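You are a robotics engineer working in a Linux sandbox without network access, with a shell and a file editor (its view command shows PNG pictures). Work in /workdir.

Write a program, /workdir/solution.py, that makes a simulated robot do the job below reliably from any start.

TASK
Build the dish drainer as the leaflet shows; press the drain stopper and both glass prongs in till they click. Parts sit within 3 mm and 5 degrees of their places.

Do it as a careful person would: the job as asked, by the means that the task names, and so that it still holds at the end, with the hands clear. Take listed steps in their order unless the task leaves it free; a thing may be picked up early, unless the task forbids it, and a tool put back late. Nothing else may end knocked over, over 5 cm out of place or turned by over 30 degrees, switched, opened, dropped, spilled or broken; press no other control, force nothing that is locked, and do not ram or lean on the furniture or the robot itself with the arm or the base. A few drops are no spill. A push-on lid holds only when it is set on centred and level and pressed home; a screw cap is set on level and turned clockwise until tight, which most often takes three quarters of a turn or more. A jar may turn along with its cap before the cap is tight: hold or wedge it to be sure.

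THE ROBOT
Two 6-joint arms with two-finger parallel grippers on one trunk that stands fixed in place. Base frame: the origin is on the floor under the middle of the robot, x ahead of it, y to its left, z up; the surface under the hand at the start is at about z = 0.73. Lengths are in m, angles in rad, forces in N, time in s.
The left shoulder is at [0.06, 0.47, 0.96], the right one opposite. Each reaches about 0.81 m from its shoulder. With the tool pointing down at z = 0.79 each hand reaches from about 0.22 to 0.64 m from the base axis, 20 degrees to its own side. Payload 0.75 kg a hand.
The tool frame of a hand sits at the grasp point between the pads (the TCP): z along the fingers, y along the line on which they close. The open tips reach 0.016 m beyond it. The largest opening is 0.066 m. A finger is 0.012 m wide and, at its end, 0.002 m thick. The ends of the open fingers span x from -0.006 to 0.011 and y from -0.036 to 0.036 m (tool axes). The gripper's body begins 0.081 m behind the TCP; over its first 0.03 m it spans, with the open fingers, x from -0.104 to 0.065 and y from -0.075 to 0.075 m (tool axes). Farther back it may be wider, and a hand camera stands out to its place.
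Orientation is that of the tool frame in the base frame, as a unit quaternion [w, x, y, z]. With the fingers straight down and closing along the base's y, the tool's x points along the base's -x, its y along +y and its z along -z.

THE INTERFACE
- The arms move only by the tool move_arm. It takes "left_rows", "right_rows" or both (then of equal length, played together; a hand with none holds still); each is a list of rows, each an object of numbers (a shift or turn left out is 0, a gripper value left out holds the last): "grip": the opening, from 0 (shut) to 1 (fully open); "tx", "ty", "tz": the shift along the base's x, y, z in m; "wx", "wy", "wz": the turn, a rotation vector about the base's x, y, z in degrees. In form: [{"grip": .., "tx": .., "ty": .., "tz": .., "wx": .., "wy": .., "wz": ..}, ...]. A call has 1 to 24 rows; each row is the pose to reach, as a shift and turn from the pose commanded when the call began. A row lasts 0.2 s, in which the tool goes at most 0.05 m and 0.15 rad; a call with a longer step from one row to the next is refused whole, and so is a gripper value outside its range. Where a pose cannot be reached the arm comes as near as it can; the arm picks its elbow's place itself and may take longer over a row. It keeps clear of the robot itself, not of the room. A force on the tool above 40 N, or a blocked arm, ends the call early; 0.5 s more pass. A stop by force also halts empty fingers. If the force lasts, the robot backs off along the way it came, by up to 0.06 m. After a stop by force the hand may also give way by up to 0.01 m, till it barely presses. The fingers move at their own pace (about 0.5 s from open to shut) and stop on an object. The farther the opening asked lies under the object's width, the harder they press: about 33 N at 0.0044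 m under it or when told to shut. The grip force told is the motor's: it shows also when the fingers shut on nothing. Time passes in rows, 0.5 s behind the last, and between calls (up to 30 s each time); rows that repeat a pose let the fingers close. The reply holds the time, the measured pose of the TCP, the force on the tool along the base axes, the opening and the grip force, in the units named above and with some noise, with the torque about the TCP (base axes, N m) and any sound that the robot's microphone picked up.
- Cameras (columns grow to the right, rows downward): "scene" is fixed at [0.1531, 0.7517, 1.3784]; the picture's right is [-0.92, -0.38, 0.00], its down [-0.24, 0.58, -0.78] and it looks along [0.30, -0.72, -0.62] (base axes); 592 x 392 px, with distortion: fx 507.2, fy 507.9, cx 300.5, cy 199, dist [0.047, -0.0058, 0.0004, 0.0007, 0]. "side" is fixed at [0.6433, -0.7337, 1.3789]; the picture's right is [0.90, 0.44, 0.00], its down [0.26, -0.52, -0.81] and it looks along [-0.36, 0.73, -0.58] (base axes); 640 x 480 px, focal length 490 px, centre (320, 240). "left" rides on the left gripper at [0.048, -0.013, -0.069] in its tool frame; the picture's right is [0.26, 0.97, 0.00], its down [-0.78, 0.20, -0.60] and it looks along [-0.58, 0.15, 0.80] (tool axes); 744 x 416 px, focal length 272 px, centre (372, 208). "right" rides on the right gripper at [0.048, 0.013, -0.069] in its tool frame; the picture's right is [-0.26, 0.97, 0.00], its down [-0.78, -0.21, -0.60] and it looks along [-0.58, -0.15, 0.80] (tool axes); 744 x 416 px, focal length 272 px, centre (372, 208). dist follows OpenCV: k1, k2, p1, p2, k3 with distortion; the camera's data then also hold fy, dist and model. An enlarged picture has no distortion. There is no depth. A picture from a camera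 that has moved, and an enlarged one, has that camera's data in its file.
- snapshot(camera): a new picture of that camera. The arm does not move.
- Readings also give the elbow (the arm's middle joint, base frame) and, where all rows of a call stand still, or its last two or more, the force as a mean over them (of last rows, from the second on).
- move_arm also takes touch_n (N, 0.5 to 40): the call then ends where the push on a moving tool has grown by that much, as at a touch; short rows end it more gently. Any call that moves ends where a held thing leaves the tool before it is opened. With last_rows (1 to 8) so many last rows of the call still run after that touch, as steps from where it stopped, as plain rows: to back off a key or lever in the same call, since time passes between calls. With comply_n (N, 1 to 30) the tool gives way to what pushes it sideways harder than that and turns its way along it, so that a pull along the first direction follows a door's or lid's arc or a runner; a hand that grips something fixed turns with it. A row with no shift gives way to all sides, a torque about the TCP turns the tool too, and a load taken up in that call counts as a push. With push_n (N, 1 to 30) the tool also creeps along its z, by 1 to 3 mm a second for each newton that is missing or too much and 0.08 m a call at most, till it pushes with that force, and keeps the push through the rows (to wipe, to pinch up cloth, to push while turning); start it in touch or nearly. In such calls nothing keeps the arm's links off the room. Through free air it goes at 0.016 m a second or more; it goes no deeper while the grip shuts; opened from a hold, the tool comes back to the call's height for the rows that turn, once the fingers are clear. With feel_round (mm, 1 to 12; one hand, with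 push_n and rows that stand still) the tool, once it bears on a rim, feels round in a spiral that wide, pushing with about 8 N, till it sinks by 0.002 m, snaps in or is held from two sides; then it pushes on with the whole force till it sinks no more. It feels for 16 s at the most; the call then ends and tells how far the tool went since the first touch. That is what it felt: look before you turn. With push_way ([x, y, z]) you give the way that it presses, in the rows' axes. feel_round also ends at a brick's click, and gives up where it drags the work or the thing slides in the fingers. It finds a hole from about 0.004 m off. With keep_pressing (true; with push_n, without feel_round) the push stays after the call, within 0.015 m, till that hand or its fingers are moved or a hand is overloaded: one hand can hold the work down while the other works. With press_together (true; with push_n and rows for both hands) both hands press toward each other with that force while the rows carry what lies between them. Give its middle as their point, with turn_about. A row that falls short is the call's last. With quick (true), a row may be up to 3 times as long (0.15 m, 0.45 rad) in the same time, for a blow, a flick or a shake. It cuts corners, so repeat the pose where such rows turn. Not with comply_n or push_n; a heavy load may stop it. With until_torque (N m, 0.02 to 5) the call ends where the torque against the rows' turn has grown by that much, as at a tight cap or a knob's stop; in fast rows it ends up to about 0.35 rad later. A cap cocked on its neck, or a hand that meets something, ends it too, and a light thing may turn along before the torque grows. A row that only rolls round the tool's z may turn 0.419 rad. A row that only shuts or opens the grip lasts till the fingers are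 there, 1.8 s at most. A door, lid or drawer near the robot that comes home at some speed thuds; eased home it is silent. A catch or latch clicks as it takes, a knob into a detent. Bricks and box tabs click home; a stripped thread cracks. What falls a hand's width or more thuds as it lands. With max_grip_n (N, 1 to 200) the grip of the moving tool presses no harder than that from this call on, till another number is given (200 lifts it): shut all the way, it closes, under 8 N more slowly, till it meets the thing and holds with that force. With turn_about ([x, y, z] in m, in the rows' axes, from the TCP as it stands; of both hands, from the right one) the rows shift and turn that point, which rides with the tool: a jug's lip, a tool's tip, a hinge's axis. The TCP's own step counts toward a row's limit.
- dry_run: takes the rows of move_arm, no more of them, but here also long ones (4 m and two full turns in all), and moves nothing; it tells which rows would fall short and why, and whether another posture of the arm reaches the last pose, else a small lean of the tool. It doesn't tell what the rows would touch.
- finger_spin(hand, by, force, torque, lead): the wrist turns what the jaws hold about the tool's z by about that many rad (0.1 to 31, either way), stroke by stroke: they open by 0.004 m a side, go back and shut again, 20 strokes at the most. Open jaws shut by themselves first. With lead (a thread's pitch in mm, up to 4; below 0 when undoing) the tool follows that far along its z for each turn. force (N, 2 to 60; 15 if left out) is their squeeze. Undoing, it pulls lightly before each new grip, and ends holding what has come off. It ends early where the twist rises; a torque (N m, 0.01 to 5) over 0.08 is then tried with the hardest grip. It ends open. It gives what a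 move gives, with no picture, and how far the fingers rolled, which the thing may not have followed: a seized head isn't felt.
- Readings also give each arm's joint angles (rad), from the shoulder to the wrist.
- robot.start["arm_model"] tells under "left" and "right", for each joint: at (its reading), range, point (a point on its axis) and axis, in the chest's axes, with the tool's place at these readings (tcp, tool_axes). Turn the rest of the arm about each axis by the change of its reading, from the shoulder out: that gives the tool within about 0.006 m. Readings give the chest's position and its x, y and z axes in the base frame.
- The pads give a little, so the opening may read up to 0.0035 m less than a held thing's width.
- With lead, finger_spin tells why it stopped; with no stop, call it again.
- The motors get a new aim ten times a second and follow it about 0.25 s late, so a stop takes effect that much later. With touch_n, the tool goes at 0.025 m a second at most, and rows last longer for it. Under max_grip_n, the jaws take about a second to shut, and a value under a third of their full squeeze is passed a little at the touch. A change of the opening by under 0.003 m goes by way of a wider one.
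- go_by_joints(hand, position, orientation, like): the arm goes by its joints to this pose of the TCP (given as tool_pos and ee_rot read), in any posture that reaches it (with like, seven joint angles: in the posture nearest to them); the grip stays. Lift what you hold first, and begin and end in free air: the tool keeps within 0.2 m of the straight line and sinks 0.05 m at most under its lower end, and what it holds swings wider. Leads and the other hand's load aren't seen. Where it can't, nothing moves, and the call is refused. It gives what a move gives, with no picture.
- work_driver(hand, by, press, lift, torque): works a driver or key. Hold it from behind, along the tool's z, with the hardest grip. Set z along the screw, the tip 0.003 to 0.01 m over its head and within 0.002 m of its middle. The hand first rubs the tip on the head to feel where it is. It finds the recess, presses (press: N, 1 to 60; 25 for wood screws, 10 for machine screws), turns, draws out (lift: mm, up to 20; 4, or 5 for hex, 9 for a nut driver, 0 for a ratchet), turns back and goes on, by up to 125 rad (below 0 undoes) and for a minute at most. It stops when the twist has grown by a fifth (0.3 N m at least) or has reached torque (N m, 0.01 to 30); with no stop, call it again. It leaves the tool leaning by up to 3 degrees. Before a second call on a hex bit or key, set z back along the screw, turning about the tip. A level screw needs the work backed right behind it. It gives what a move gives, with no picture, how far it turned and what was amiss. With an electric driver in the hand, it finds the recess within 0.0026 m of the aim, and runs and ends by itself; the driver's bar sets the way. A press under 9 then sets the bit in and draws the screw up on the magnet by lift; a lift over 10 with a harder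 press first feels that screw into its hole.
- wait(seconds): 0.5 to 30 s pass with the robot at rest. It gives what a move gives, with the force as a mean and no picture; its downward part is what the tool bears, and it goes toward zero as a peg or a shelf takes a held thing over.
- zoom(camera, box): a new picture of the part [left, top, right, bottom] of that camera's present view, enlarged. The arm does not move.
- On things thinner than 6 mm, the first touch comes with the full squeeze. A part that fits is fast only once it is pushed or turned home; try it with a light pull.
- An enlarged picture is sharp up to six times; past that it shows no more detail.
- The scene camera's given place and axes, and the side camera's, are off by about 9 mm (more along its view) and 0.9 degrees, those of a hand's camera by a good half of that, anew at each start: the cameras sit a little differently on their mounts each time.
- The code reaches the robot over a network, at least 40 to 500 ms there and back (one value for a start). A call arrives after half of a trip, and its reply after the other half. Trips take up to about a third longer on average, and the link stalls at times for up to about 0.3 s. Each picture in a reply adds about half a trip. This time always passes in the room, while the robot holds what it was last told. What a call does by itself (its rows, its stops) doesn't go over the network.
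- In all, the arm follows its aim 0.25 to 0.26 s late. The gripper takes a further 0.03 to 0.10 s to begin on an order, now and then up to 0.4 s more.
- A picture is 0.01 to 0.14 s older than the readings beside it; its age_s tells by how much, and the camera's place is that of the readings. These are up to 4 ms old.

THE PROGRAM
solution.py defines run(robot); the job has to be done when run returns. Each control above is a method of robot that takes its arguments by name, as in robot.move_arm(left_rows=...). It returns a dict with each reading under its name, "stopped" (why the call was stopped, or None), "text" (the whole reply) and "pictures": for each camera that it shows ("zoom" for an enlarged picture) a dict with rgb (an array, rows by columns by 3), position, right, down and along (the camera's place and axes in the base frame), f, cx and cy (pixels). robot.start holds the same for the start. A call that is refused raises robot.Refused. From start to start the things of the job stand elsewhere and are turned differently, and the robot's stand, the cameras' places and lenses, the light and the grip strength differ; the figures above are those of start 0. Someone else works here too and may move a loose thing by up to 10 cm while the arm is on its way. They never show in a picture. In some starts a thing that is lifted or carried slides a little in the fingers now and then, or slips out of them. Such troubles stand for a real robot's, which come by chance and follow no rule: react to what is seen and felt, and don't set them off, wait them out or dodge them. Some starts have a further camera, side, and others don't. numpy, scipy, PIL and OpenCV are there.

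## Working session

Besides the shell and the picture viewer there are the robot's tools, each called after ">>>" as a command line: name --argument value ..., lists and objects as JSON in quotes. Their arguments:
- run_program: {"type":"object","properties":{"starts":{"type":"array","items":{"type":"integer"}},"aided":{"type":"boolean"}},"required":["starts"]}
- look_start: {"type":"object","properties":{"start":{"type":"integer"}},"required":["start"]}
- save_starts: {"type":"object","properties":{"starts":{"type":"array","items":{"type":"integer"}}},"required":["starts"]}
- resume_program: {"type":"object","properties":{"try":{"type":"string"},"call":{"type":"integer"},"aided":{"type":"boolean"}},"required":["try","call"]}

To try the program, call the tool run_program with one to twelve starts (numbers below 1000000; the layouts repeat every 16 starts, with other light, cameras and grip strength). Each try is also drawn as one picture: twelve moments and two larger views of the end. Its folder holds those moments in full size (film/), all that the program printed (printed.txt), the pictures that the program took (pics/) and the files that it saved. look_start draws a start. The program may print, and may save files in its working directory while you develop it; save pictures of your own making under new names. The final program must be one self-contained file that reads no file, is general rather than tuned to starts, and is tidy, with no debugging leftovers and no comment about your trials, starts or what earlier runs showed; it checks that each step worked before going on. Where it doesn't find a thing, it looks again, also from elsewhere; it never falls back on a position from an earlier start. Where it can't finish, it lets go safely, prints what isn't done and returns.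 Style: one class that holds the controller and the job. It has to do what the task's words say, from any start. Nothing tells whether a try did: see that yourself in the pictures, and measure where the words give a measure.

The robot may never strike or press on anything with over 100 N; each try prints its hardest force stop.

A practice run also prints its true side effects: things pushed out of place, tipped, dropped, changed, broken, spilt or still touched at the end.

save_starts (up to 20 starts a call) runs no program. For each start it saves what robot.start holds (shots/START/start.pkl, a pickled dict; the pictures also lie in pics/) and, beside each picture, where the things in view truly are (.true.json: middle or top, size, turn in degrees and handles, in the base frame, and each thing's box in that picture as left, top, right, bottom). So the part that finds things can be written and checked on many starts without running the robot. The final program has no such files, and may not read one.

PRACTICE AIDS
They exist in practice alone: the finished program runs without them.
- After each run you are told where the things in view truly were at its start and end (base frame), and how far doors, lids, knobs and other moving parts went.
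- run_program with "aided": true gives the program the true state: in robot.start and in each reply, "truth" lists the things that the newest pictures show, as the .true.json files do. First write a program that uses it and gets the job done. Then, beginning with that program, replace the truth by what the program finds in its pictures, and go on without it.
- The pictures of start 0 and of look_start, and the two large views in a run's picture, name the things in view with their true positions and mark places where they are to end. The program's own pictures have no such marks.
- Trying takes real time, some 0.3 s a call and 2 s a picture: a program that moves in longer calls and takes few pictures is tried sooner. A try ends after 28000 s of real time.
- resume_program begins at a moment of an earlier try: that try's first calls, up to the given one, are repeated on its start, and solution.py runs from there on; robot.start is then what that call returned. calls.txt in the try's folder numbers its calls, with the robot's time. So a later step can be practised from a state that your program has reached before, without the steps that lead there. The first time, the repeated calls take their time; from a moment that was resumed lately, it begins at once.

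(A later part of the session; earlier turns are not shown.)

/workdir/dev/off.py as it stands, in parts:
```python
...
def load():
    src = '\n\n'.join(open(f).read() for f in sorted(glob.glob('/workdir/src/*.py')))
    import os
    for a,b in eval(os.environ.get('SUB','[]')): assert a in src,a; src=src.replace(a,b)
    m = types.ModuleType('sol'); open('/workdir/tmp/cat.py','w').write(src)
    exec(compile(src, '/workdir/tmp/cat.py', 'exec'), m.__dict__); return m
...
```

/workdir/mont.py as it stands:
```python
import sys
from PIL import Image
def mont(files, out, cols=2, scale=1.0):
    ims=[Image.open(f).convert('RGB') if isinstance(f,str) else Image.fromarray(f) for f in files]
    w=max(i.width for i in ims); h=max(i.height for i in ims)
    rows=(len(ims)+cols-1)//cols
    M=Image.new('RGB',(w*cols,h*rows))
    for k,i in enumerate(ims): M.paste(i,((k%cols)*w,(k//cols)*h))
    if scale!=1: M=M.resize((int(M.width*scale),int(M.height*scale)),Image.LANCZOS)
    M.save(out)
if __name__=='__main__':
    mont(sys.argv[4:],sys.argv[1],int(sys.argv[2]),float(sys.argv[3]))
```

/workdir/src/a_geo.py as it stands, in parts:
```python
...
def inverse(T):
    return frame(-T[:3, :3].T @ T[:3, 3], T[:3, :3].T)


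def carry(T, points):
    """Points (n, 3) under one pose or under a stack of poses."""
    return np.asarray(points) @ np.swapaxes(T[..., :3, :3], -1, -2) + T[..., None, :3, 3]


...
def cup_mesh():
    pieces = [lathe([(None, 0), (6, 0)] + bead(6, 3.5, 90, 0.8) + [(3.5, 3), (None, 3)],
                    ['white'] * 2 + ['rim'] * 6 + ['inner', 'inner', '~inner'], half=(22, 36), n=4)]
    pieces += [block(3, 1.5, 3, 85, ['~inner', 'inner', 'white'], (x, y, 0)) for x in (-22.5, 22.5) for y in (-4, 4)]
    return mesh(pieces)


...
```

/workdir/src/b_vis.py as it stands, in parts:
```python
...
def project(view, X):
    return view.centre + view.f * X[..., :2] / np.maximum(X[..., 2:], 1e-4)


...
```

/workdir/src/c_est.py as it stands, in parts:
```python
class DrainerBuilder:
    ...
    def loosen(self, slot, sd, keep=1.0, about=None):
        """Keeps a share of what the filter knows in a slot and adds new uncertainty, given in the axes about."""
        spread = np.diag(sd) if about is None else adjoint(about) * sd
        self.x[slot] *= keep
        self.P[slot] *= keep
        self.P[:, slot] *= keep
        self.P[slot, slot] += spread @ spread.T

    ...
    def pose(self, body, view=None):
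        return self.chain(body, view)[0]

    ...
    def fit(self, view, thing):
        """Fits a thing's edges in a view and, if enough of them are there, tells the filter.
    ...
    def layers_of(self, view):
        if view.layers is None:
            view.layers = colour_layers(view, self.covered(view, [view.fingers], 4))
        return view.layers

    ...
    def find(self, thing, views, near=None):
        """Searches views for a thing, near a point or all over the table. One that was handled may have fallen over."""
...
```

```bash
cd /workdir && cat dev/t83.py; cat dev/ed.py; diff <(sed -n '/^def run(robot)/,$p' tmp/sol_038.py) /dev/null | cut -c3- | head -150
```

```text
"t83.py runs: find the dropped cup"
from off import *
m=load(); np.set_printoptions(precision=2,suppress=True); ims=[]
for S in sys.argv[2:]:
    st,far,close,c,C=pickle.load(open(f'../runs/{S[:3]}_start{S[4:]}/cup.pkl','rb'))
    b=object.__new__(m.DrainerBuilder); vars(b).update(st); p=st['dropped']; p.mesh=m.cup_mesh()
    for v in far+close: v.image=v.image.astype('f4'); v.layers=None
    out=[]; t=time.time()
    for views,near in ((far,p.lost_at),(close,c)):
        r=b.find(p,views,near)
        out.append('%s z%s sup %.2f'%((b.box(p)[0][:3,3]-c)*1e3//1,b.pose(p)[:3,2],b.fit_all(b.clearest(views,p),[p])) if r else 'none')
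        for v in views:
            im=draw(m,b,v,[p] if r else [v.fingers]).astype('f4'); im=np.clip(im*min(2.5,200/np.percentile(im,95)),0,255).astype(np.uint8)
            X=m.carry(m.inverse(b.pose(v.camera,v)),[c])[0]; h=int(v.f*0.085/X[2])
            ims.append(cv2.resize(cv2.getRectSubPix(im,(2*h+1,2*h+1),tuple(np.round(m.project(v,X)).tolist())),(190,190)))
        if r: b.lose(p)
    print(S,'true tilt',C['tilt'],C.get('turn',C.get('yaw')),out,'%.0fs'%(time.time()-t),flush=True)
mont(ims,'/workdir/tmp/%s.png'%sys.argv[1],6)
import glob
def sub(old, new, count=1):
    hits=[f for f in glob.glob('/workdir/src/*.py')+['/workdir/dev/wrap.py'] if old in open(f).read()]
    assert len(hits)==1, (hits, old[:60])
    s=open(hits[0]).read(); assert count==0 or s.count(old)==count, (s.count(old), old[:60])
    open(hits[0],'w').write(s.replace(old,new))
def method(name, new):
    "replace a method (or function) of the solution"
    import re
    for f in glob.glob('/workdir/src/*.py'):
        s=open(f).read()
        mm=re.search(r'^( *)def %s\(.*?(?=^\1(?:def |# -----)|^\S|\Z)'%name, s, re.S|re.M) if ('    def %s('%name) in s else re.search(r'^()def %s\(.*?\n(?=\S|\Z)'%name, s, re.S|re.M)
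        if mm:
            tail='' if not new.strip() else '\n\n' if mm.group(1) else '\n\n\n'
            open(f,'w').write(s[:mm.start()]+new.strip('\n')+tail+s[mm.end():]); return
    raise KeyError(name)
163d0
def run(robot):
    DrainerBuilder(robot).build()


# ================= development wrapper =================
import pickle as _pk, time as _tm, traceback as _tb
DROPS = [('hoop','prong'),('hoop','divider'),('stopper','divider'),('rail','prong'),('hoop','cup'),('rail','hoop')]; STOP_AT = 0; SKEW = 0; MISS = 0
class _Robot:
    def __init__(s, r):
        s.r, s.start, s.Refused, s.n, s.t, s.truth = r, r.start, r.Refused, 0, 0, r.start.get('truth')
        s.f = open('log.pkl', 'wb'); s.txt = open('log.txt', 'w'); s.t0 = _tm.time(); s.keep('start', {}, r.start)
    def keep(s, name, k, r):
        for cam, p in r['pictures'].items(): p['file'] = '%03d_%s.png' % (s.n, cam)
        s.dump((name, s.n, k, dict(r, pictures={c: {a: b for a, b in p.items() if a != 'rgb'} for c, p in r['pictures'].items()})))
    def dump(s, x): _pk.dump(x, s.f); s.f.flush()
    def say(s, *a): print('%d %.0fs' % (s.n, s.t), *a, file=s.txt, flush=True)
    def __getattr__(s, name):
        def call(**k):
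            r = getattr(s.r, name)(**k); s.n += 1; s.t = r.get('time_s', s.t); s.keep(name, k, r)
            if r['pictures']: s.truth = r.get('truth')
            if r['stopped'] or r.get('heard') or any('reach' in x for x in r): s.say('  !!', r['stopped'], r.get('heard'), [(x, v) for x, v in r.items() if 'reach' in x])
            return r
        return call
def _f(v, k=1e3, d=1): return '[' + ' '.join('%.*f' % (d, x * k) for x in np.ravel(v)) + ']'
def _g(g): return _f(g[:3]) + _f(g[3:], 1 / DEG)
def yaw_of(T): return np.arctan2(T[1, 0], T[0, 0])
class _Dev(DrainerBuilder):
    plan = None
    def take_readings(s, reply):
        super().take_readings(reply)
        for arm in s.arms: arm.force = np.array(reply[arm.name + '_force'])
    def new_view(s, arm, picture, blur=1.0):
        v = super().new_view(arm, picture, blur); v.file = picture['file']; return v
    def fit(s, view, thing, *a, **k):
        r = super().fit(view, thing, *a, **k)
        if r[1]: s.fits = getattr(s, 'fits', [])[-40:] + ['%s%s:%.2f/%d' % (thing.kind[:2], view.file[-6], *r)]
        return r
    def keep_views(s, views):
        for v in views:
            W = inverse(s.pose(v.camera, v))
            s.robot.dump(('view', s.robot.n, v.file, dict(f=v.f, centre=v.centre, size=v.size, W=W, arm=v.arm.name,
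                things=[(t.kind, W @ s.pose(t, v), t.parent.kind) for t in s.located()], fingers=[(a.opening, W @ s.pose(a, v)) for a in s.arms])))
    def find(s, thing, views, *a, **k):
        s.fits = []; r = super().find(thing, views, *a, **k); s.keep_views(views)
        s.robot.say('find', thing.kind, r, *((_f(s.pose(thing)[:3, 3], 1, 3), '%.0f' % (yaw_of(s.pose(thing)) / DEG), thing.parent.kind, s.true_state(thing) if thing.kind in HOLDS and s.base.parent else '') if r else s.fits[:12])); return r
    def confirm(s, thing, views, *a, **k):
        s.fits = []; root = s.root(thing); T = s.pose(root)
        try: super().confirm(thing, views, *a, **k)
        finally:
            s.keep_views(views); s.robot.say('  confirm', thing.kind, bool(root.parent), _g(gap(T, s.pose(root))), *s.fits[:14]); s.fits = []
    def measure_held(s, arm, views):
        s.fits = []; H = s.in_hand(arm)
        try: super().measure_held(arm, views)
        finally:
            s.keep_views(views); s.robot.say('  held', s.state() if s.plan else '', *s.fits, 'inhand', _g(gap(H, s.in_hand(arm))), s.true_state(arm.held)); s.fits = []
    def state(s):
        return _g(gap(s.seat_pose(s.plan.seat) @ s.plan.spin, s.pose(s.plan.part)))
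    def true_state(s, part):
        tr = s.robot.truth or []; name = dict(rail='drainer rail', hoop='plate hoop', cup='cutlery cup', divider='cup divider', prong='glass prong', stopper='drain stopper')[part.kind]
        B = [t for t in tr if t['name'] == 'drainer base']; c = s.box(part)[0][:3, 3]; P = [t for t in tr if t['name'] == name and norm(c - t['centre']) < 0.025]
        if not P: return ''
        P = min(P, key=lambda t: norm(c - t['centre']))
        return 'err ' + _f(c - P['centre'] - ((s.pose(s.base) @ [.001, 0, .012, 1])[:3] - B[0]['centre'] if B else 0)) + ' tilt %.1f/%s' % (np.arccos(min(1, s.pose(part)[2, 2])) / DEG, P['tilt'])
    def steer(s, arm, goal, *a, **k):
        super().steer(arm, goal, *a, **k)
        s.robot.say('    steer', s.state() if arm.held and s.plan else _g(gap(goal, s.pose(arm))), 'push', k.get('push'), 'F', _f(arm.force, 1, 0))
    def watch(s, arm, points, *a, **k):
        r = super().watch(arm, points, *a, **k); s.robot.say('  watch', arm.name, r, 'cam-target', _f(s.pose(arm.camera)[:3, 3] - points.mean(0), d=0)); return r
    def set_grip(s, arm, opening):
        super().set_grip(arm, opening); s.robot.say('  grip %.4f' % opening, arm.opening)
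    def desc(s, g):
        T = g.tool @ frame(PAD); return '%s %s%d/%d' % (g.part.kind, g.arm.name[0].upper(), round(np.arccos(-T[2, 2]) / DEG), round(1e3 * norm(T[:2, 3])))
    def pick(s, grip, seat):
        s.robot.say('PICK', s.desc(grip), 'real %.0f' % (_tm.time() - s.robot.t0)); super().pick(grip, seat)
    def change_hands(s, grip, meeting):
        s.robot.say('PASS', s.desc(grip)); super().change_hands(grip, meeting)
    def place(s, plan):
        s.plan = plan; s.robot.say('PLACE', plan.part.kind, plan.arm.name, _f(plan.seat.rel[:3, 3], d=0))
        try: return super().place(plan)
        finally: s.plan = None
    skew = SKEW
    def sink(s, plan):
        if plan.part.kind == 'rail' and s.skew and not getattr(plan.part, 'skewed', 0):
            plan.part.skewed = 1; s.skew -= 1; e = frame((0.086 * (-1) ** s.skew, 0, 0)); s.robot.say('TESTSKEW')
            plan.spin = e @ flat(yaw=(1.5 + s.skew) * DEG) @ inverse(e) @ plan.spin
            s.line(plan.arm, s.tool_over(plan, 0.03), 0.007); s.lower(plan, 0.016)
            for h, p in ((13, 2), (10, 4), (7, 8), (5, 10)): s.steer(plan.arm, s.tool_over(plan, h * MM), push=p)
            return True
        if plan.part.kind == 'divider' and MISS and not getattr(plan.part, 'missed', 0):
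            k = int(round(1e4 * norm(np.array(s.robot.start['left_tool_pos'])))) % 6
            e = [frame((0.005, 0, 0)), frame((-0.005, 0, 0)), frame((0, 0.003, 0)), frame((0, -0.003, 0)), flat(0, 0.002, 0, 5 * DEG), flat(0.003, -0.002, 0, 5 * DEG)][k]
            plan.part.missed = 1; s.robot.say('TESTMISS', k); old = plan.seat.rel; plan.seat.rel = old @ e
            s.line(plan.arm, s.tool_over(plan, 0.1), 0.007); s.lower(plan, 0.086)
            def inspect(*a, **k): plan.seat.rel = old; del s.inspect; return s.inspect(*a, **k)
            s.inspect = inspect
        r = super().sink(plan)
        if not r: s.robot.say('STUCK', s.state())
        return r
    def shows(s, part, views):
        s.fits = []; r = super().shows(part, views); s.keep_views(views)
        if not r: s.robot.say('UNSEEN', part.kind, *s.fits)
        return r
    def sits(s, part, seat):
        r = super().sits(part, seat); s.robot.say('END', part.kind, r, *s.fits, _f(s.offset(part, seat)), s.true_state(part)); return r
    def tops(s):
        s.robot.say('TOPS', _f([carry(inverse(s.seat_pose(h.seat)) @ s.pose(h), [HOOP_TOP])[0, 0] for h in s.fitted('hoop')]), _f([s.x[h.slot][0] for h in s.fitted('rail')]), _f([s.x[h.slot][5] for h in s.fitted('hoop')], 1 / DEG))
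    def right_hoop(s, hoops):
        s.tops(); s.robot.say('STRAIGHT'); super().right_hoop(hoops)
    def wiggle(s, arm, seat):
        T = s.pose(arm) @ frame(PAD); super().wiggle(arm, seat); s.robot.say('  WIGGLE', _g(gap(T, s.pose(arm) @ frame(PAD))), '%.1f' % (1e3 * carry(inverse(s.seat_pose(seat)) @ s.pose(arm), [PAD])[0, 0]), arm.opening)
    def review(s):
        s.robot.say('REVIEW'); super().review()
        if s.finished: s.tops()
    def advance(s):
        if STOP_AT and len(s.waiting()) <= 12 - STOP_AT: s.finished = True; return
        try: super().advance()
        except RuntimeError as e: s.robot.say('FAILED', e); raise
    drops = None
    def follow(s, arm, waypoints, pace=0.035, opening=None, push=None):
        if s.drops is None:
            seed = int(round(1e4 * norm(np.array(s.robot.start['left_tool_pos'])))) + int(s.robot.start['pictures']['left']['rgb'].sum() % 1000)
            s.dice = np.random.default_rng(seed); kinds = DROPS[s.dice.integers(len(DROPS))]
            s.drops = {k: s.dice.integers(dict(hoop=5, rail=2, prong=2).get(k, 1)) for k in kinds}; s.robot.say('DROPS', s.drops)
        part = arm.held
        if part and part.kind in s.drops and len(s.fitted(part.kind)) >= s.drops[part.kind] and push is None and len(waypoints) > 16:
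            P = np.array([forward(arm.shoulder, q)[0][:3, 3] for q in [arm.q, *waypoints]]); L = np.cumsum(norm(np.diff(P, axis=0)))
            k = int(np.searchsorted(L, s.dice.uniform(0.05, 1.0) * L[-1])); del s.drops[part.kind]
            super().follow(arm, waypoints[:k + 1], pace, opening, push)
            s.robot.say('TESTDROP', part.kind, _f(s.pose(part)[:3, 3], 1, 3), 'on base', _f((inverse(s.pose(s.base)) @ s.pose(part))[:3, 3], d=0))
            s.lose(part); s.set_grip(arm, arm.opening + 8 * MM); s.set_grip(arm, 0); raise RuntimeError('test drop')
        super().follow(arm, waypoints, pace, opening, push)
    def take_out(s, hoop, kind):
        s.robot.say('TAKEOUT', _f(hoop.seat.rel[:3, 3], d=0), kind); super().take_out(hoop, kind)
    def slide_base(s, slide):
        T = s.pose(s.base); s.robot.say('SLIDE', slide.arm.name[0].upper(), _f(slide.stops[-1][:2], d=0), 'at', _f(slide.tool[:3, 3]))
        super().slide_base(slide); s.robot.say('END slid', _g(gap(T, s.pose(s.base))))
def run(robot):
    r = _Robot(robot)
    try: _Dev(r).build()
    except Exception: r.say(_tb.format_exc()); print(_tb.format_exc()[-600:])
    r.say('FINISHED real %.0f cpu %.0f' % (_tm.time() - r.t0, _tm.process_time()))
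class _Cup(_Dev):
    dropped = False
    def follow(s, arm, waypoints, pace=0.035, opening=None, push=None):
        part = arm.held
        if part and push is None and len(waypoints) > 16 and s.plan:
            dice = np.random.default_rng(int(s.robot.start['pictures']['left']['rgb'].sum() % 100000))
            k = len(waypoints) - 1 - dice.integers(1, 5)
            DrainerBuilder.follow(s, arm, waypoints[:k - 3], pace)
```

```bash
cd /workdir && sed -n 414,460p src/a_geo.py; cat src/e_plan.py; sed -n '/^class _Cup/,$p' tmp/sol_038.py
```

```text
def hold_rows(model, rank, height, farthest, width, opening, heading, most, turn=0, lean=0, short=0, beside=0):
    """For each hold of one sort: tool pose in the part's axes, width, opening, cost, and if it serves for fitting."""
    upright = not (turn or lean)
    shifts = np.unique(np.linspace(-farthest, farthest, 5 if upright else 3))
    for shift, tilt, side in product(shifts, range(-most, most + 1, 5 if upright else 15), [1] if upright else [-1, 1]):
        pads = np.array([0, beside, height]) + shift * attitude(heading, 0)[:, 0]
        tool = frame(pads * MM, attitude(heading, tilt + side * turn, side * lean))
        # A part that is held off its middle swings this far if the grip gives.
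        swing = np.arctan2(abs(shift) + beside, abs(height - model.middle[2] / MM))
        cost = 0.25 * (tilt / min(most, 55)) ** 2 + 0.4 * swing + 0.22 * rank + (not upright)
        yield tool @ frame(-PAD - [0, 0, short * MM]), width * MM, opening * MM, cost, upright


def all_holds(kind, model):
    """A part's holds, the spins that leave it the same, and the leans with which a hold may be taken."""
    rows = [row for sorts in (HOLDS[kind], SIDE_HOLDS.get(kind, [])) for rank, sort in enumerate(sorts)
            for row in hold_rows(model, rank, *sort)]
    tools, width, opening, cost, upright = map(np.array, zip(*rows))
    angles = np.array([0, -12, 12, -21, 21, -30, 30] if kind == 'rail' else [0])
    pads = frame((0, 0, HOLDS[kind][0][0] * MM))
    return Record(tools=tools, width=width, opening=opening, cost=cost, upright=upright,
                  spins=np.array([flat(yaw=a * DEG) for a in range(0, 360, 30 if kind in ROUND else 180)]),
                  leans=np.array([pads @ frame((0, 0, 0.14 * MM * abs(a)), rot((a * DEG, 0, 0))) @ inverse(pads)
                                  for a in angles]),
                  lean_cost=np.abs(angles) / 18, passes=None)


def new_seat(kind, parent, rel, depth):
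    return Record(kind=kind, parent=parent, rel=rel, depth=depth, lift=0.1 if kind == 'hoop' else depth + 0.03,
                  part=None, slides=0, fills=0)


def seats_on(parent, listed):
    return [new_seat(kind, parent, frame(np.array(place) * MM), depth * MM) for kind, place, depth in listed]
    # ------------------------------------------------------------ planning

    def waiting(self):
        return [seat for seat in self.seats if not seat.part]

    def fitted(self, kind):
        return [seat.part for seat in self.seats if seat.kind == kind and seat.part]

    def seat_pose(self, seat):
        """Where a seat is; those of the hoops and the divider go by the rails and the cup."""
        T = self.pose(seat.parent) @ seat.rel
        bearers = self.fitted({'hoop': 'rail', 'divider': 'cup'}.get(seat.kind)) if seat.parent is self.base else []
        if len(bearers) == 2:
            a, b = (carry(self.pose(rail), [(seat.rel - rail.rel)[:3, 3] * [1, 0, 0]])[0] for rail in bearers)
            return flat(*(a + b)[:2] / 2, T[2, 3], np.arctan2(a[0] - b[0], b[1] - a[1]))
        return self.pose(bearers[0]) @ inverse(bearers[0].rel) @ seat.rel if bearers else T

    def offset(self, part, seat):
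        """How far a part's lower end is off the line of a seat, and how high over it."""
        rel = inverse(self.seat_pose(seat)) @ self.pose(part)
        swing = 0 if part.kind in ROUND else abs(rel[1, 0]) * part.mesh.half[:2].max()
        return norm(rel[:2, 3]) + swing, rel[2, 3]

    def engaged(self, part, seat):
        aside, height = self.offset(part, seat)
        return aside < 0.012 and height < seat.depth + 5 * MM and self.pose(part)[2, 2] > 0.95

    def foot_heights(self, part, seat):
        return carry(inverse(self.seat_pose(seat)) @ self.pose(part), part.mesh.corners[::2])[:, 2]

    def entered(self, part, seat):
        """Whether a part is well into a seat. A rail is so as soon as it is on one of its pegs."""
        aside, height = self.offset(part, seat)
        if part.kind == 'rail':
            return aside < 0.012 and self.foot_heights(part, seat).min() < seat.depth - 6 * MM
        return aside < 4.5 * MM and height < seat.depth - 4 * MM

    def fallen(self, kind):
        return [part for part in self.located() if part.kind == kind and part.handled and part.parent is self.table]

    def supply(self, kind):
        """The loose parts of a kind. One in a hand, half in a seat, in the way or fallen goes before the others."""
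        loose = [part for part in self.located() if part.kind == kind and not part.seat]
        held = [part for part in loose if self.is_held(part)]
        begun = [part for part in loose for seat in self.seats
                 if seat.kind == kind and not seat.part and self.engaged(part, seat)]
        return held or begun[:1] or [part for part in loose if part is self.in_the_way] or self.fallen(kind) or loose

    def room_costs(self, arm, holds, poses, boxes, part_box):
        """The cost of crowding for tool poses, given as a row for each hold."""
        balls = grip_balls(holds, arm.side)[:, None]
        body = balls[0, 0][balls[0, 0, :, 2] < -0.072]
        return (self.crowding(poses, balls, boxes, 3 * MM + 0.6 * balls[..., 3])
                + self.crowding(poses, body, [self.box(self.base), part_box], 0.015))

    def mistrust(self, arm, poses):
        """A cost for tool poses like those at which the arm has failed."""
        return sum(1.5 * np.exp(-(apart(poses, failed) / 0.025) ** 2) for failed in arm.failed)

    def effort(self, arm, holds, poses, lift):
        """The cost of reaching tool poses, given as a row for each hold, and of lifting from them."""
        reach = np.maximum(strain(arm.shoulder, poses), strain(arm.shoulder, raised(poses, lift)))
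        return holds.cost[:, None] + reach + self.mistrust(arm, poses)

    def pick_costs(self, arm, part, but=()):
        """The costs of taking a loose part, by hold, lean and spin, if the things in but were gone."""
        holds = self.holds[part.kind]
        poses = self.pose(part) @ (holds.leans[:, None] @ holds.spins).reshape(-1, 4, 4) @ holds.tools[:, None]
        cost = self.effort(arm, holds, poses, 0.05) + 10 * (poses[..., 2, 2] > -0.5)
        boxes = self.obstacles([part, self.base, *but]) + boxes_on(self.pose(self.base), RIM_BOXES)
        trunk = self.trunk_for(arm, poses.reshape(-1, 4, 4)[cost.argmin()])
        if cost.min() < 30:
            cost += self.room_costs(arm, holds, poses, boxes + [trunk], self.box(part))
            cost += self.crowding(poses @ STANDOFF, hand_balls(OPENING, arm.side), boxes, 4 * MM)
            # A part that has fallen may lie right beside things that topple easily.
            tall = [self.box(t) for t in self.located() if t.kind in TOP_HEAVY and not t.seat and t is not part]
            if part.handled and tall:
                cost += self.crowding(poses, grip_balls(holds, arm.side)[:, None], tall, 0.02)
        else:
            cost += 1e4
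        return cost.reshape(len(cost), len(holds.leans), -1) + holds.lean_cost[:, None]

    def reaches_under(self, part, hoop):
        """Whether a part reaches through under a hoop's arch."""
        points = np.linspace(*part.mesh.V[part.mesh.edges.T], 26).reshape(-1, 3)
        x, y, z = carry(inverse(self.pose(hoop)) @ self.pose(part), points).T / MM
        under = x[(np.abs(x) < 12) & (np.abs(y) < 55) & (z < 88)]
        return (under < -4).any() and (under > 4).any()

    def hindrance(self, kind):
        """A standing hoop that has to go before a fallen part of a kind can be lifted, or None."""
        def cost(part, but=()):
            return min(self.pick_costs(arm, part, but).min() for arm in self.arms)

        standing = self.fitted('hoop') + [hoop for hoop in self.located()
                                          if hoop.kind == kind == 'hoop' and hoop.parent is hoop.home.parent]
        for part in self.fallen(kind):
            over = [hoop for hoop in standing if self.reaches_under(part, hoop)]
            if over:
                return min(over, key=cost)
            if cost(part) > cost(part, standing) + 3:
                return min(standing, key=lambda hoop: norm((self.box(hoop)[0] - self.box(part)[0])[:2, 3]))
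        return None

    def put_costs(self, arm, holds, seat, shifts=((0, 0, 0),)):
        """The costs of setting a part into a seat, by shift of the seat, hold and spin."""
        T, model = self.seat_pose(seat), self.meshes[seat.kind]
        poses = T @ holds.spins @ holds.tools[:, None]
        room = self.room_costs(arm, holds, poses, self.obstacles(but=[self.base] + self.supply(seat.kind)),
                               (T @ frame(model.middle), model.half)) + 1e4 * ~holds.upright[:, None]
        return np.array([room + self.effort(arm, holds, frame(shift) @ poses, seat.lift) for shift in shifts])

    def present_hold(self, arm):
        """The hold that a hand has on its part, in the form of a table of holds."""
        holds, tool = self.holds[arm.held.kind], inverse(self.in_hand(arm))
        nearest = [apart(holds.tools, tool).argmin()]
        return Record(tools=tool[None], spins=holds.spins, nearest=nearest[0], opening=holds.opening[nearest],
                      width=holds.width[nearest], cost=holds.cost[nearest], upright=holds.upright[nearest])

    def plan_for(self, arm, seat):
        """The cheapest way to set a part into a seat with the hold that the hand has on it."""
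        hold = self.present_hold(arm)
        costs = self.put_costs(arm, hold, seat)
        return Record(arm=arm, part=arm.held, seat=seat, spin=hold.spins[costs.argmin()], cost=costs.min())

    def pass_costs(self, giver, given, kind):
        """By the giver's and the taker's hold: the cost of a change of hands, the taker's spin and the meeting."""
        holds, meetings = self.holds[kind], MEETINGS @ frame(-self.meshes[kind].middle)

        def hand(arm, table, spins):
            tools = (spins @ table.tools[:, None]).reshape(-1, 4, 4)
            poses, balls = meetings @ tools[:, None], grip_balls(table, arm.side).repeat(len(spins), 0)
            upturn = 5 * np.maximum(poses[..., 2, 2] + 0.2, 0) + 0.2 * (1 - meetings[:, 2, 2])
            return strain(arm.shoulder, poses) + upturn, carry(tools, balls[..., :3]), balls[0, :, 3]

        spins = len(holds.spins)
        giving, own, radii = hand(giver, given, holds.spins[:1])
        taking, far, _ = hand(self.other(giver), holds, holds.spins)
        both = (radii[:, None] + radii)[:, None]
        costs, places = np.zeros((len(own), len(far))), np.zeros((len(own), len(far)), int)
        for k, centres in enumerate(own):
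            room = cdist(centres, far.reshape(-1, 3)).reshape(len(radii), len(far), -1) - both
            total = giving[k] + taking
            costs[k] = total.min(1) + tightness((room / (9 * MM + 0.4 * both)).min((0, 2)), 1)
            places[k] = total.argmin(1)
        costs, places = costs.reshape(len(own), -1, spins), places.reshape(len(own), -1, spins)
        spin = costs.argmin(2)
        return (0.3 + given.cost[:, None] + holds.cost + costs.min(2), spin,
                meetings[np.take_along_axis(places, spin[..., None], 2)[..., 0]])

    def with_passes(self, kind, costs):
        """Costs by hand and hold, lowered wherever a change of hands or two come cheaper."""
        holds = self.holds[kind]
        if holds.passes is None:
            holds.passes = self.pass_costs(self.arms[0], holds, kind)[0]
        for _ in range(2):
            costs = np.minimum(costs, [(holds.passes + costs[1]).min(1), (holds.passes.T + costs[0]).min(1)])
        return costs

    def costs_ahead(self, seat, shift=(0, 0, 0)):
        """By hand and hold, the cost of getting a held part into a seat."""
        holds = self.holds[seat.kind]
        return self.with_passes(seat.kind, [self.put_costs(arm, holds, seat, [shift])[0].min(1) for arm in self.arms])

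    def fetch_costs(self, kind):
        """By hand and hold, the cost of getting hold of a part of a kind."""
        costs = np.full((2, len(self.holds[kind].tools)), 1e4)
        for part, (k, arm) in product(self.supply(kind), enumerate(self.arms)):
            if part is arm.held:
                costs[k, self.present_hold(arm).nearest] = 0
            elif not self.is_held(part):
                costs[k] = np.minimum(costs[k], self.pick_costs(arm, part).min((1, 2)))
        return self.with_passes(kind, costs)

    def seat_costs(self, seats, shifts=((0, 0, 0),)):
        """The costs of filling seats, by shift of the base and seat."""
        fetch = {kind: self.fetch_costs(kind) for kind in {seat.kind for seat in seats}}
        return np.min([[(self.put_costs(arm, self.holds[seat.kind], seat, shifts).min(2) + fetch[seat.kind][k]).min(1)
                        for seat in seats] for k, arm in enumerate(self.arms)], 0).T

    def best_pick(self, seat, shift=(0, 0, 0)):
        """The part, the hand and the hold to begin with for a seat, leaving suitable parts for the seats like it."""
        parts, holds = self.supply(seat.kind), self.holds[seat.kind]
        seats = ([seat] + [s for s in self.waiting() if s.kind == seat.kind and s is not seat])[:len(parts)]
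        ahead = np.array([self.costs_ahead(s, shift) for s in seats])
        picks = np.array([[self.pick_costs(arm, part) for arm in self.arms] for part in parts])
        picks[picks > picks.min((1, 2, 3, 4), keepdims=True) + 2] = np.inf
        total = picks + ahead[:, None, :, :, None, None]
        least = total.min((2, 3, 4, 5))
        least[1:] = 0.8 * np.minimum(least[1:], 5)
        choice = linear_sum_assignment(least)[1][0]
        if picks[choice].min() > 3 * self.HOPELESS:
            self.lose(parts[choice])
            raise RuntimeError('the %s cannot be got at' % seat.kind)
        hand, hold, lean, spin = np.unravel_index(total[0, choice].argmin(), picks.shape[1:])
        return Record(arm=self.arms[hand], part=parts[choice], hold=hold, spin=holds.spins[spin],
                      tool=holds.leans[lean] @ holds.spins[spin] @ holds.tools[hold])

    def base_ways(self, but=()):
        """Shifts of the base that are free of the other things, each with the corner of its way."""
        T, half = self.box(self.base)
        others = [t for t in self.located() if t.parent is self.table and not any(t is b for b in [self.base, *but])]
        outline = np.array(list(product(np.linspace(-1, 1, 13), np.linspace(-1, 1, 7), [0])))
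        points = np.reshape([carry(self.box(t)[0], outline * t.mesh.half) for t in others], (-1, 3))
        points[:, 2] = T[2, 3]
        margin = np.minimum(box_distance(points, (T, half)) - MM, 0.012)
        home = self.first_place[:3, 3] - self.pose(self.base)[:3, 3]
        ways = []
        for dx, dy in product(np.arange(-0.1, 0.001, 0.0125), np.arange(-0.15, 0.151, 0.015)):
            shift = (home + [dx, dy, 0]) * [1, 1, 0]
            for corner in (shift / 2, shift * [1, 0, 0], shift * [0, 1, 0]):
                stops = np.vstack([np.linspace(0, corner, 6), np.linspace(corner, shift, 6)])
                if norm(shift) > 0.02 and (box_distance(points - stops[:, None], (T, half)) > margin).all():
                    ways.append((corner, shift))
                    break
        return ways

    def rim_hold(self, stops):
        """The cheapest pinch on the base's rim for sliding it by the given shifts: cost, arm and tool pose."""
        spots = ([(x, y, 0) for x in (-100, -50, 0, 50, 100) for y in (-103, 103)]
                 + [(x, y, 90) for x in (-158, 158) for y in (-60, 0, 60)])
        choices = [(x, y, h + turn, tilt) for (x, y, h), turn, tilt in product(spots, (0, 180), (-25, 0, 25))]
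        tools = np.array([frame(np.array([x, y, 17]) * MM, attitude(h, t)) @ frame(-PAD) for x, y, h, t in choices])
        base, family, options = self.pose(self.base), self.family(self.base), []
        own = [self.box(t) for t in family[1:]] + [TABLE_BOX]
        lever = np.abs(np.cross((base @ tools)[:, :3, 3] - base[:3, 3], stops[-1] / norm(stops[-1]))[:, 2])
        holds = Record(cost=6 * lever + np.abs(choices)[:, 3] / 80)
        poses = np.array([frame(stop) for stop in [np.zeros(3), *stops]]) @ base @ tools[:, None]
        for arm in self.free_arms():
            balls = hand_balls(self.RIM_OPENING, arm.side)
            margin = 3 * MM + 0.6 * balls[:, 3]
            cost = self.effort(arm, holds, poses, 0) + self.crowding(poses, balls, self.obstacles(family), margin)
            cost += 2 * self.crowding(poses, balls, [TRUNK_BOX], 0.03)
            cost = cost.max(1) + self.crowding(poses[:, 0], balls, own, margin)
            options.append((cost.min(), arm, tools[cost.argmin()]))
        return min(options, key=lambda option: option[0])

    def best_slide(self, seat):
        """A slide of the base that eases this seat or the later ones, or None. The seat's part may be in its way."""
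        free, parts = [(None, np.zeros(3))] + self.base_ways(), self.supply(seat.kind)
        ways = free + (self.base_ways(but=parts) if len(parts) == 1 and parts[0].parent is self.table else [])
        shifts, blocked = np.array([shift for _, shift in ways]), np.arange(len(ways)) >= len(free)
        later = [s for s in self.waiting() if s is not seat and (s.kind == seat.kind or len(self.fitted('rail')) == 2)]
        costs = self.seat_costs([seat] + later, shifts)
        total = costs[:, 0] + 0.5 * np.minimum(costs[:, 1:], 4).sum(1) + 2 * norm(shifts) + 0.5 * blocked
        for k in np.argsort(total)[:15]:
            if total[k] < total[0] - 0.4:
                cost, arm, tool = self.rim_hold(ways[k])
                if cost < 3:
                    return Record(arm=arm, tool=tool, stops=ways[k], blocked=blocked[k])
        return None

class _Cup(_Dev):
    dropped = False
    def follow(s, arm, waypoints, pace=0.035, opening=None, push=None):
        part = arm.held
        if part and push is None and len(waypoints) > 16 and s.plan:
            dice = np.random.default_rng(int(s.robot.start['pictures']['left']['rgb'].sum() % 100000))
            k = len(waypoints) - 1 - dice.integers(1, 5)
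            DrainerBuilder.follow(s, arm, waypoints[:k - 3], pace)
            s.lose(part); DrainerBuilder.follow(s, arm, waypoints[k - 3:k + 2], pace, OPENING); s.dropped = part; raise RuntimeError('test drop')
        DrainerBuilder.follow(s, arm, waypoints, pace, opening, push)
    def build(s):
        s.seats.sort(key=lambda q: q.kind != 'cup'); s.survey(); s.SLIDES = 0
        for _ in range(12):
            with suppress(RuntimeError): s.advance()
            if s.dropped: break
        far = s.look_round(s.dropped.lost_at, 0.33, -5); tr = s.robot.truth
        B = [t for t in tr if t['name'] == 'drainer base'][0]; C = [t for t in tr if t['name'] == 'cutlery cup'][0]
        c = np.array(C['centre']) + (s.pose(s.base) @ [.001, 0, .012, 1])[:3] - B['centre']
        close = s.look_round(c, 0.21, 0); print(C['tilt'])
        for v in far + close: v.image = v.image.astype('u1')
        _pk.dump(({k: v for k, v in vars(s).items() if k != 'robot'}, far, close, c, C), open('cup.pkl', 'wb'))
def run(robot): _Cup(_Robot(robot)).build()
```

View /workdir/tmp/a.png

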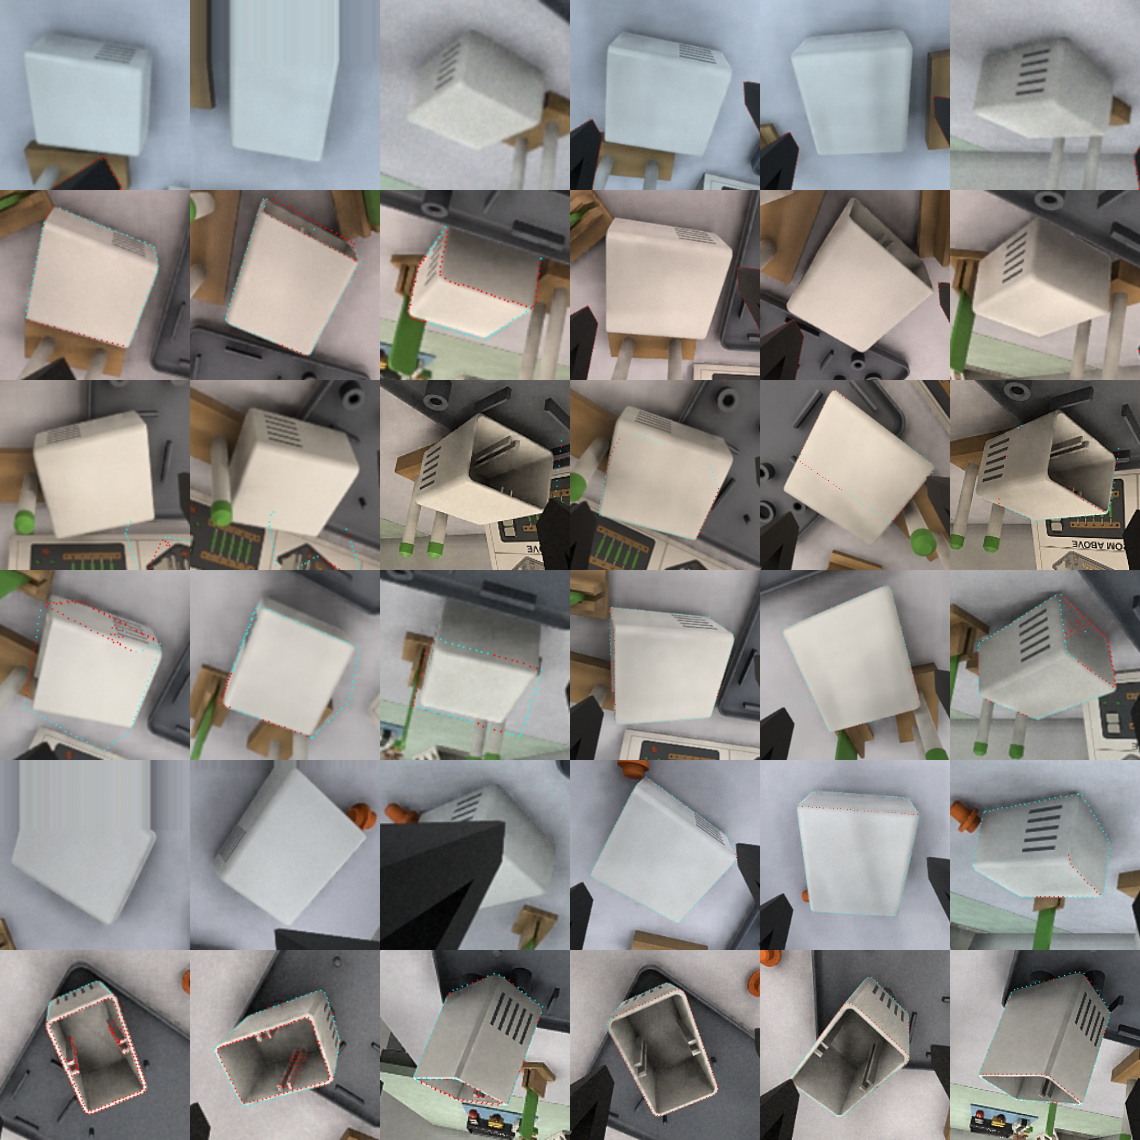

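```bash
cd /workdir/dev && cat off.py; cat > t84.py <<'EOF'
"rectify the cup's walls"
from off import *
m=load(); ims=[]
for S in sys.argv[1:]:
    st,far,close,c,C=pickle.load(open(f'../runs/{S[:3]}_start{S[4:]}/cup.pkl','rb'))
    b=object.__new__(m.DrainerBuilder); vars(b).update(st); p=st['dropped']; p.mesh=m.cup_mesh()
    for v in far+close: v.image=v.image.astype('f4'); v.layers=None
    r=b.find(p,close,c); print(S,r)
    if not r: continue
    for v in close:
        b.loosen(v.slot,[1e-3]*3+[0.005]*3); print(b.fit(v,p))
        M=m.inverse(b.pose(v.camera,v))@b.pose(p); cam=m.inverse(M)[:3,3]
        if abs(cam[1])<0.09: continue
        x,z=np.meshgrid(np.arange(-30,30.01,.2),np.arange(60,-2,-.2))
        P=np.stack([x,np.full(x.shape,42*np.sign(cam[1])),z],-1)*1e-3
        im=cv2.remap(v.image,m.project(v,m.carry(M,P)).astype('f4'),None,cv2.INTER_CUBIC)
        im=np.clip(im*220/np.percentile(im,95),0,255).astype('u1')
        for k in range(0,60,10): im[(60-k)*5,::4]=(255,0,0)
        for k in range(-20,21,10): im[::4,(k+30)*5]=(255,0,0)
        ims.append(im)
mont(ims,'/workdir/tmp/a.png',4)
EOF
python3 t84.py 038_5 038_8 038_21 038_7; ls ../runs | grep 038
```

```text
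"offline helpers"
import sys, glob, json, pickle, time, types
sys.path.insert(0, '/workdir')
import numpy as np, cv2
from mont import mont
def load():
    src = '\n\n'.join(open(f).read() for f in sorted(glob.glob('/workdir/src/*.py')))
    import os
    for a,b in eval(os.environ.get('SUB','[]')): assert a in src,a; src=src.replace(a,b)
    m = types.ModuleType('sol'); open('/workdir/tmp/cat.py','w').write(src)
    exec(compile(src, '/workdir/tmp/cat.py', 'exec'), m.__dict__); return m
def truths(S):
    out = {}
    for f in glob.glob(f'/workdir/shots/{S%16}/pics/*.true.json'):
        for t in json.load(open(f))['things']: out[(t['name'], tuple(t['centre']))] = t
    return list(out.values())
NAME = {'base':'drainer base','rail':'drainer rail','hoop':'plate hoop','cup':'cutlery cup','divider':'cup divider','prong':'glass prong','stopper':'drain stopper'}
def draw(m, b, view, things=None, scale=1):
    im = np.clip(view.image,0,255).astype(np.uint8)
    im = cv2.resize(im, None, fx=scale, fy=scale, interpolation=cv2.INTER_CUBIC)
    for t in things or b.located() + [view.fingers]:
        M = m.inverse(b.pose(view.camera, view)) @ b.pose(t, view)
        p = m.contour(view, t.mesh, M, *b.scene(view))
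        if p is None: continue
        for (u, v), e in zip(p.uv, p.either):
            x, y = int(round((u+.5)*scale-.5)), int(round((v+.5)*scale-.5))
            im[y:y+1+(scale>1), x:x+1+(scale>1)] = (0,255,255) if e else (255,0,0)
    return im
def readlog(d):
    f=open(f'/workdir/runs/{d}/log.pkl','rb'); out=[]
    while True:
        try: out.append(pickle.load(f))
        except Exception: return out
def saved_views(d):
    return {x[2]:x[3] for x in readlog(d) if x[0]=='view'}
def as_view(m, d, name, v, meshes):
    from PIL import Image
    view=types.SimpleNamespace(image=np.array(Image.open(picmap(d)[name]).convert('RGB')).astype('f4'),f=v['f'],centre=v['centre'],size=v['size'])
    scene=[(meshes[k],M) for k,M,_ in v['things']]+[(m.finger_mesh(o),M) for o,M in v['fingers']]
    return view,scene
def overlay(m, d, name, v, meshes, scale=1, marks=True):
    view,scene=as_view(m,d,name,v,meshes)
    im=view.image*min(2.5,200/np.percentile(view.image,95))
    im=cv2.resize(np.clip(im,0,255).astype(np.uint8),None,fx=scale,fy=scale,interpolation=cv2.INTER_CUBIC if scale>1 else cv2.INTER_AREA)
    for model,M in scene if marks else []:
        p=m.contour(view,model,M,scene,v['W'][:3,2])
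        if p is None: continue
        for (u,w),e in zip(p.uv,p.either):
            y,x=int(round((w+.5)*scale-.5)),int(round((u+.5)*scale-.5)); k=1+(scale>=2); im[y:y+k,x:x+k]=(0,255,255) if e else (255,0,0)
    cv2.putText(im,name,(3,12),0,.45,(255,255,0)); return im
import os, functools
@functools.lru_cache(None)
def picmap(d):
    mine=[p['file'] for x in readlog(d) if x[0]!='view' and x[1]>0 for p in x[3]['pictures'].values()]
    theirs=sorted((f for f in glob.glob(f'/workdir/runs/{d}/pics/*.png') if not os.path.basename(f).startswith('000')),key=lambda f:int(os.path.basename(f).split('_')[0]))
    return dict(zip(mine,theirs),**{f'000_{c}.png':f'/workdir/runs/{d}/pics/000_{c}.png' for c in ('left','right')})
038_5 True
(np.float64(0.7411098424606859), 269)
(np.float64(0.7173313826993173), 235)
(np.float64(0.6247352371436635), 116)
038_8 True
(np.float64(0.8244231201895168), 282)
(np.float64(0.7253209947506452), 256)
(np.float64(0.7248748566212615), 138)
038_21 True
(np.float64(0.7551182113150227), 272)
(np.float64(0.7497620580672402), 257)
(np.float64(0.6706064680317141), 112)
038_7 True
(np.float64(0.7844847167536206), 277)
(np.float64(0.653747229596021), 262)
(np.float64(0.7014680699347619), 135)
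038_start0
038_start12
038_start13
038_start21
038_start5
038_start6
038_start7
038_start8
038_start9
```

View /workdir/tmp/a.png

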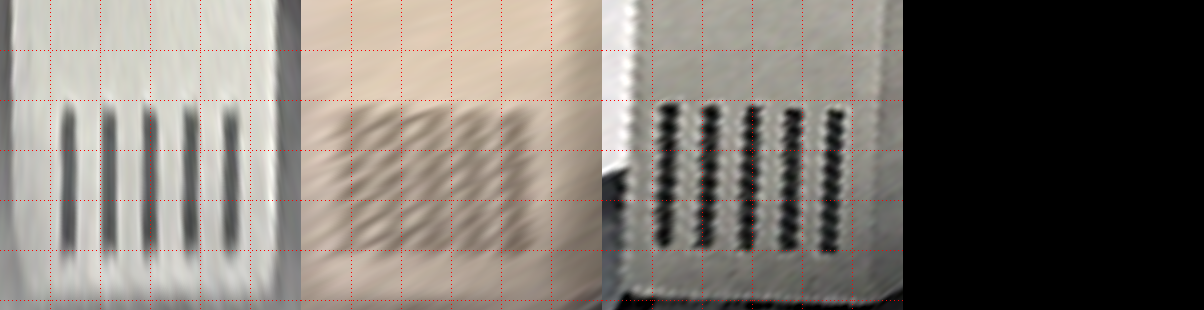

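```bash
cd /workdir/dev && cp ../tmp/src_cupwip/*.py ../src/ && cat > t85.py <<'EOF'
"white layer"
from off import *
m=load(); ims=[]
for S in sys.argv[1:]:
    st,far,close,c,C=pickle.load(open(f'../runs/{S[:3]}_start{S[4:]}/cup.pkl','rb'))
    b=object.__new__(m.DrainerBuilder); vars(b).update(st); print(S,C,c)
    for v in far:
        v.image=v.image.astype('f4'); v.layers=None
        w=b.layers_of(v)[...,-2]; im=v.image*min(2.5,170/np.percentile(v.image,95)); im[...,0]+=120*w; im[...,2]-=80*w
        im=np.clip(im,0,255).astype('u1'); X=m.carry(m.inverse(b.pose(v.camera,v)),[c])[0]
        cv2.circle(im,tuple(int(a) for a in m.project(v,X)),4,(0,0,255),-1)
        ims.append(cv2.resize(im,None,fx=.5,fy=.5,interpolation=cv2.INTER_AREA))
mont(ims,'/workdir/tmp/a.png',3)
EOF
python3 t85.py 038_0 038_12 038_13 038_6 038_9
```

```text
038_0 {'name': 'cutlery cup', 'centre': [0.527, -0.289, 0.758], 'size': [0.056, 0.084, 0.09], 'yaw': -86.0, 'tilt': 90, 'foot_top_z': [0.73, 0.786]} [ 0.52742856 -0.28783006  0.75773654]
038_12 {'name': 'cutlery cup', 'centre': [0.486, -0.323, 0.763], 'size': [0.056, 0.084, 0.09], 'yaw': -98.0, 'tilt': 84, 'foot_top_z': [0.73, 0.796]} [ 0.48370958 -0.32215173  0.76270389]
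038_13 {'name': 'cutlery cup', 'centre': [0.586, -0.225, 0.778], 'size': [0.056, 0.084, 0.09], 'yaw': -89.0, 'tilt': 90, 'foot_top_z': [0.75, 0.806]} [ 0.58752321 -0.21916624  0.77884562]
038_6 {'name': 'cutlery cup', 'centre': [0.475, -0.275, 0.769], 'size': [0.056, 0.084, 0.09], 'yaw': -85.0, 'tilt': 74, 'foot_top_z': [0.73, 0.808]} [ 0.47346012 -0.27351261  0.7690683 ]
038_9 {'name': 'cutlery cup', 'centre': [0.4, -0.331, 0.758], 'size': [0.056, 0.084, 0.09], 'yaw': -21.0, 'tilt': 90, 'foot_top_z': [0.73, 0.786]} [ 0.39923607 -0.32726491  0.7584225 ]
```

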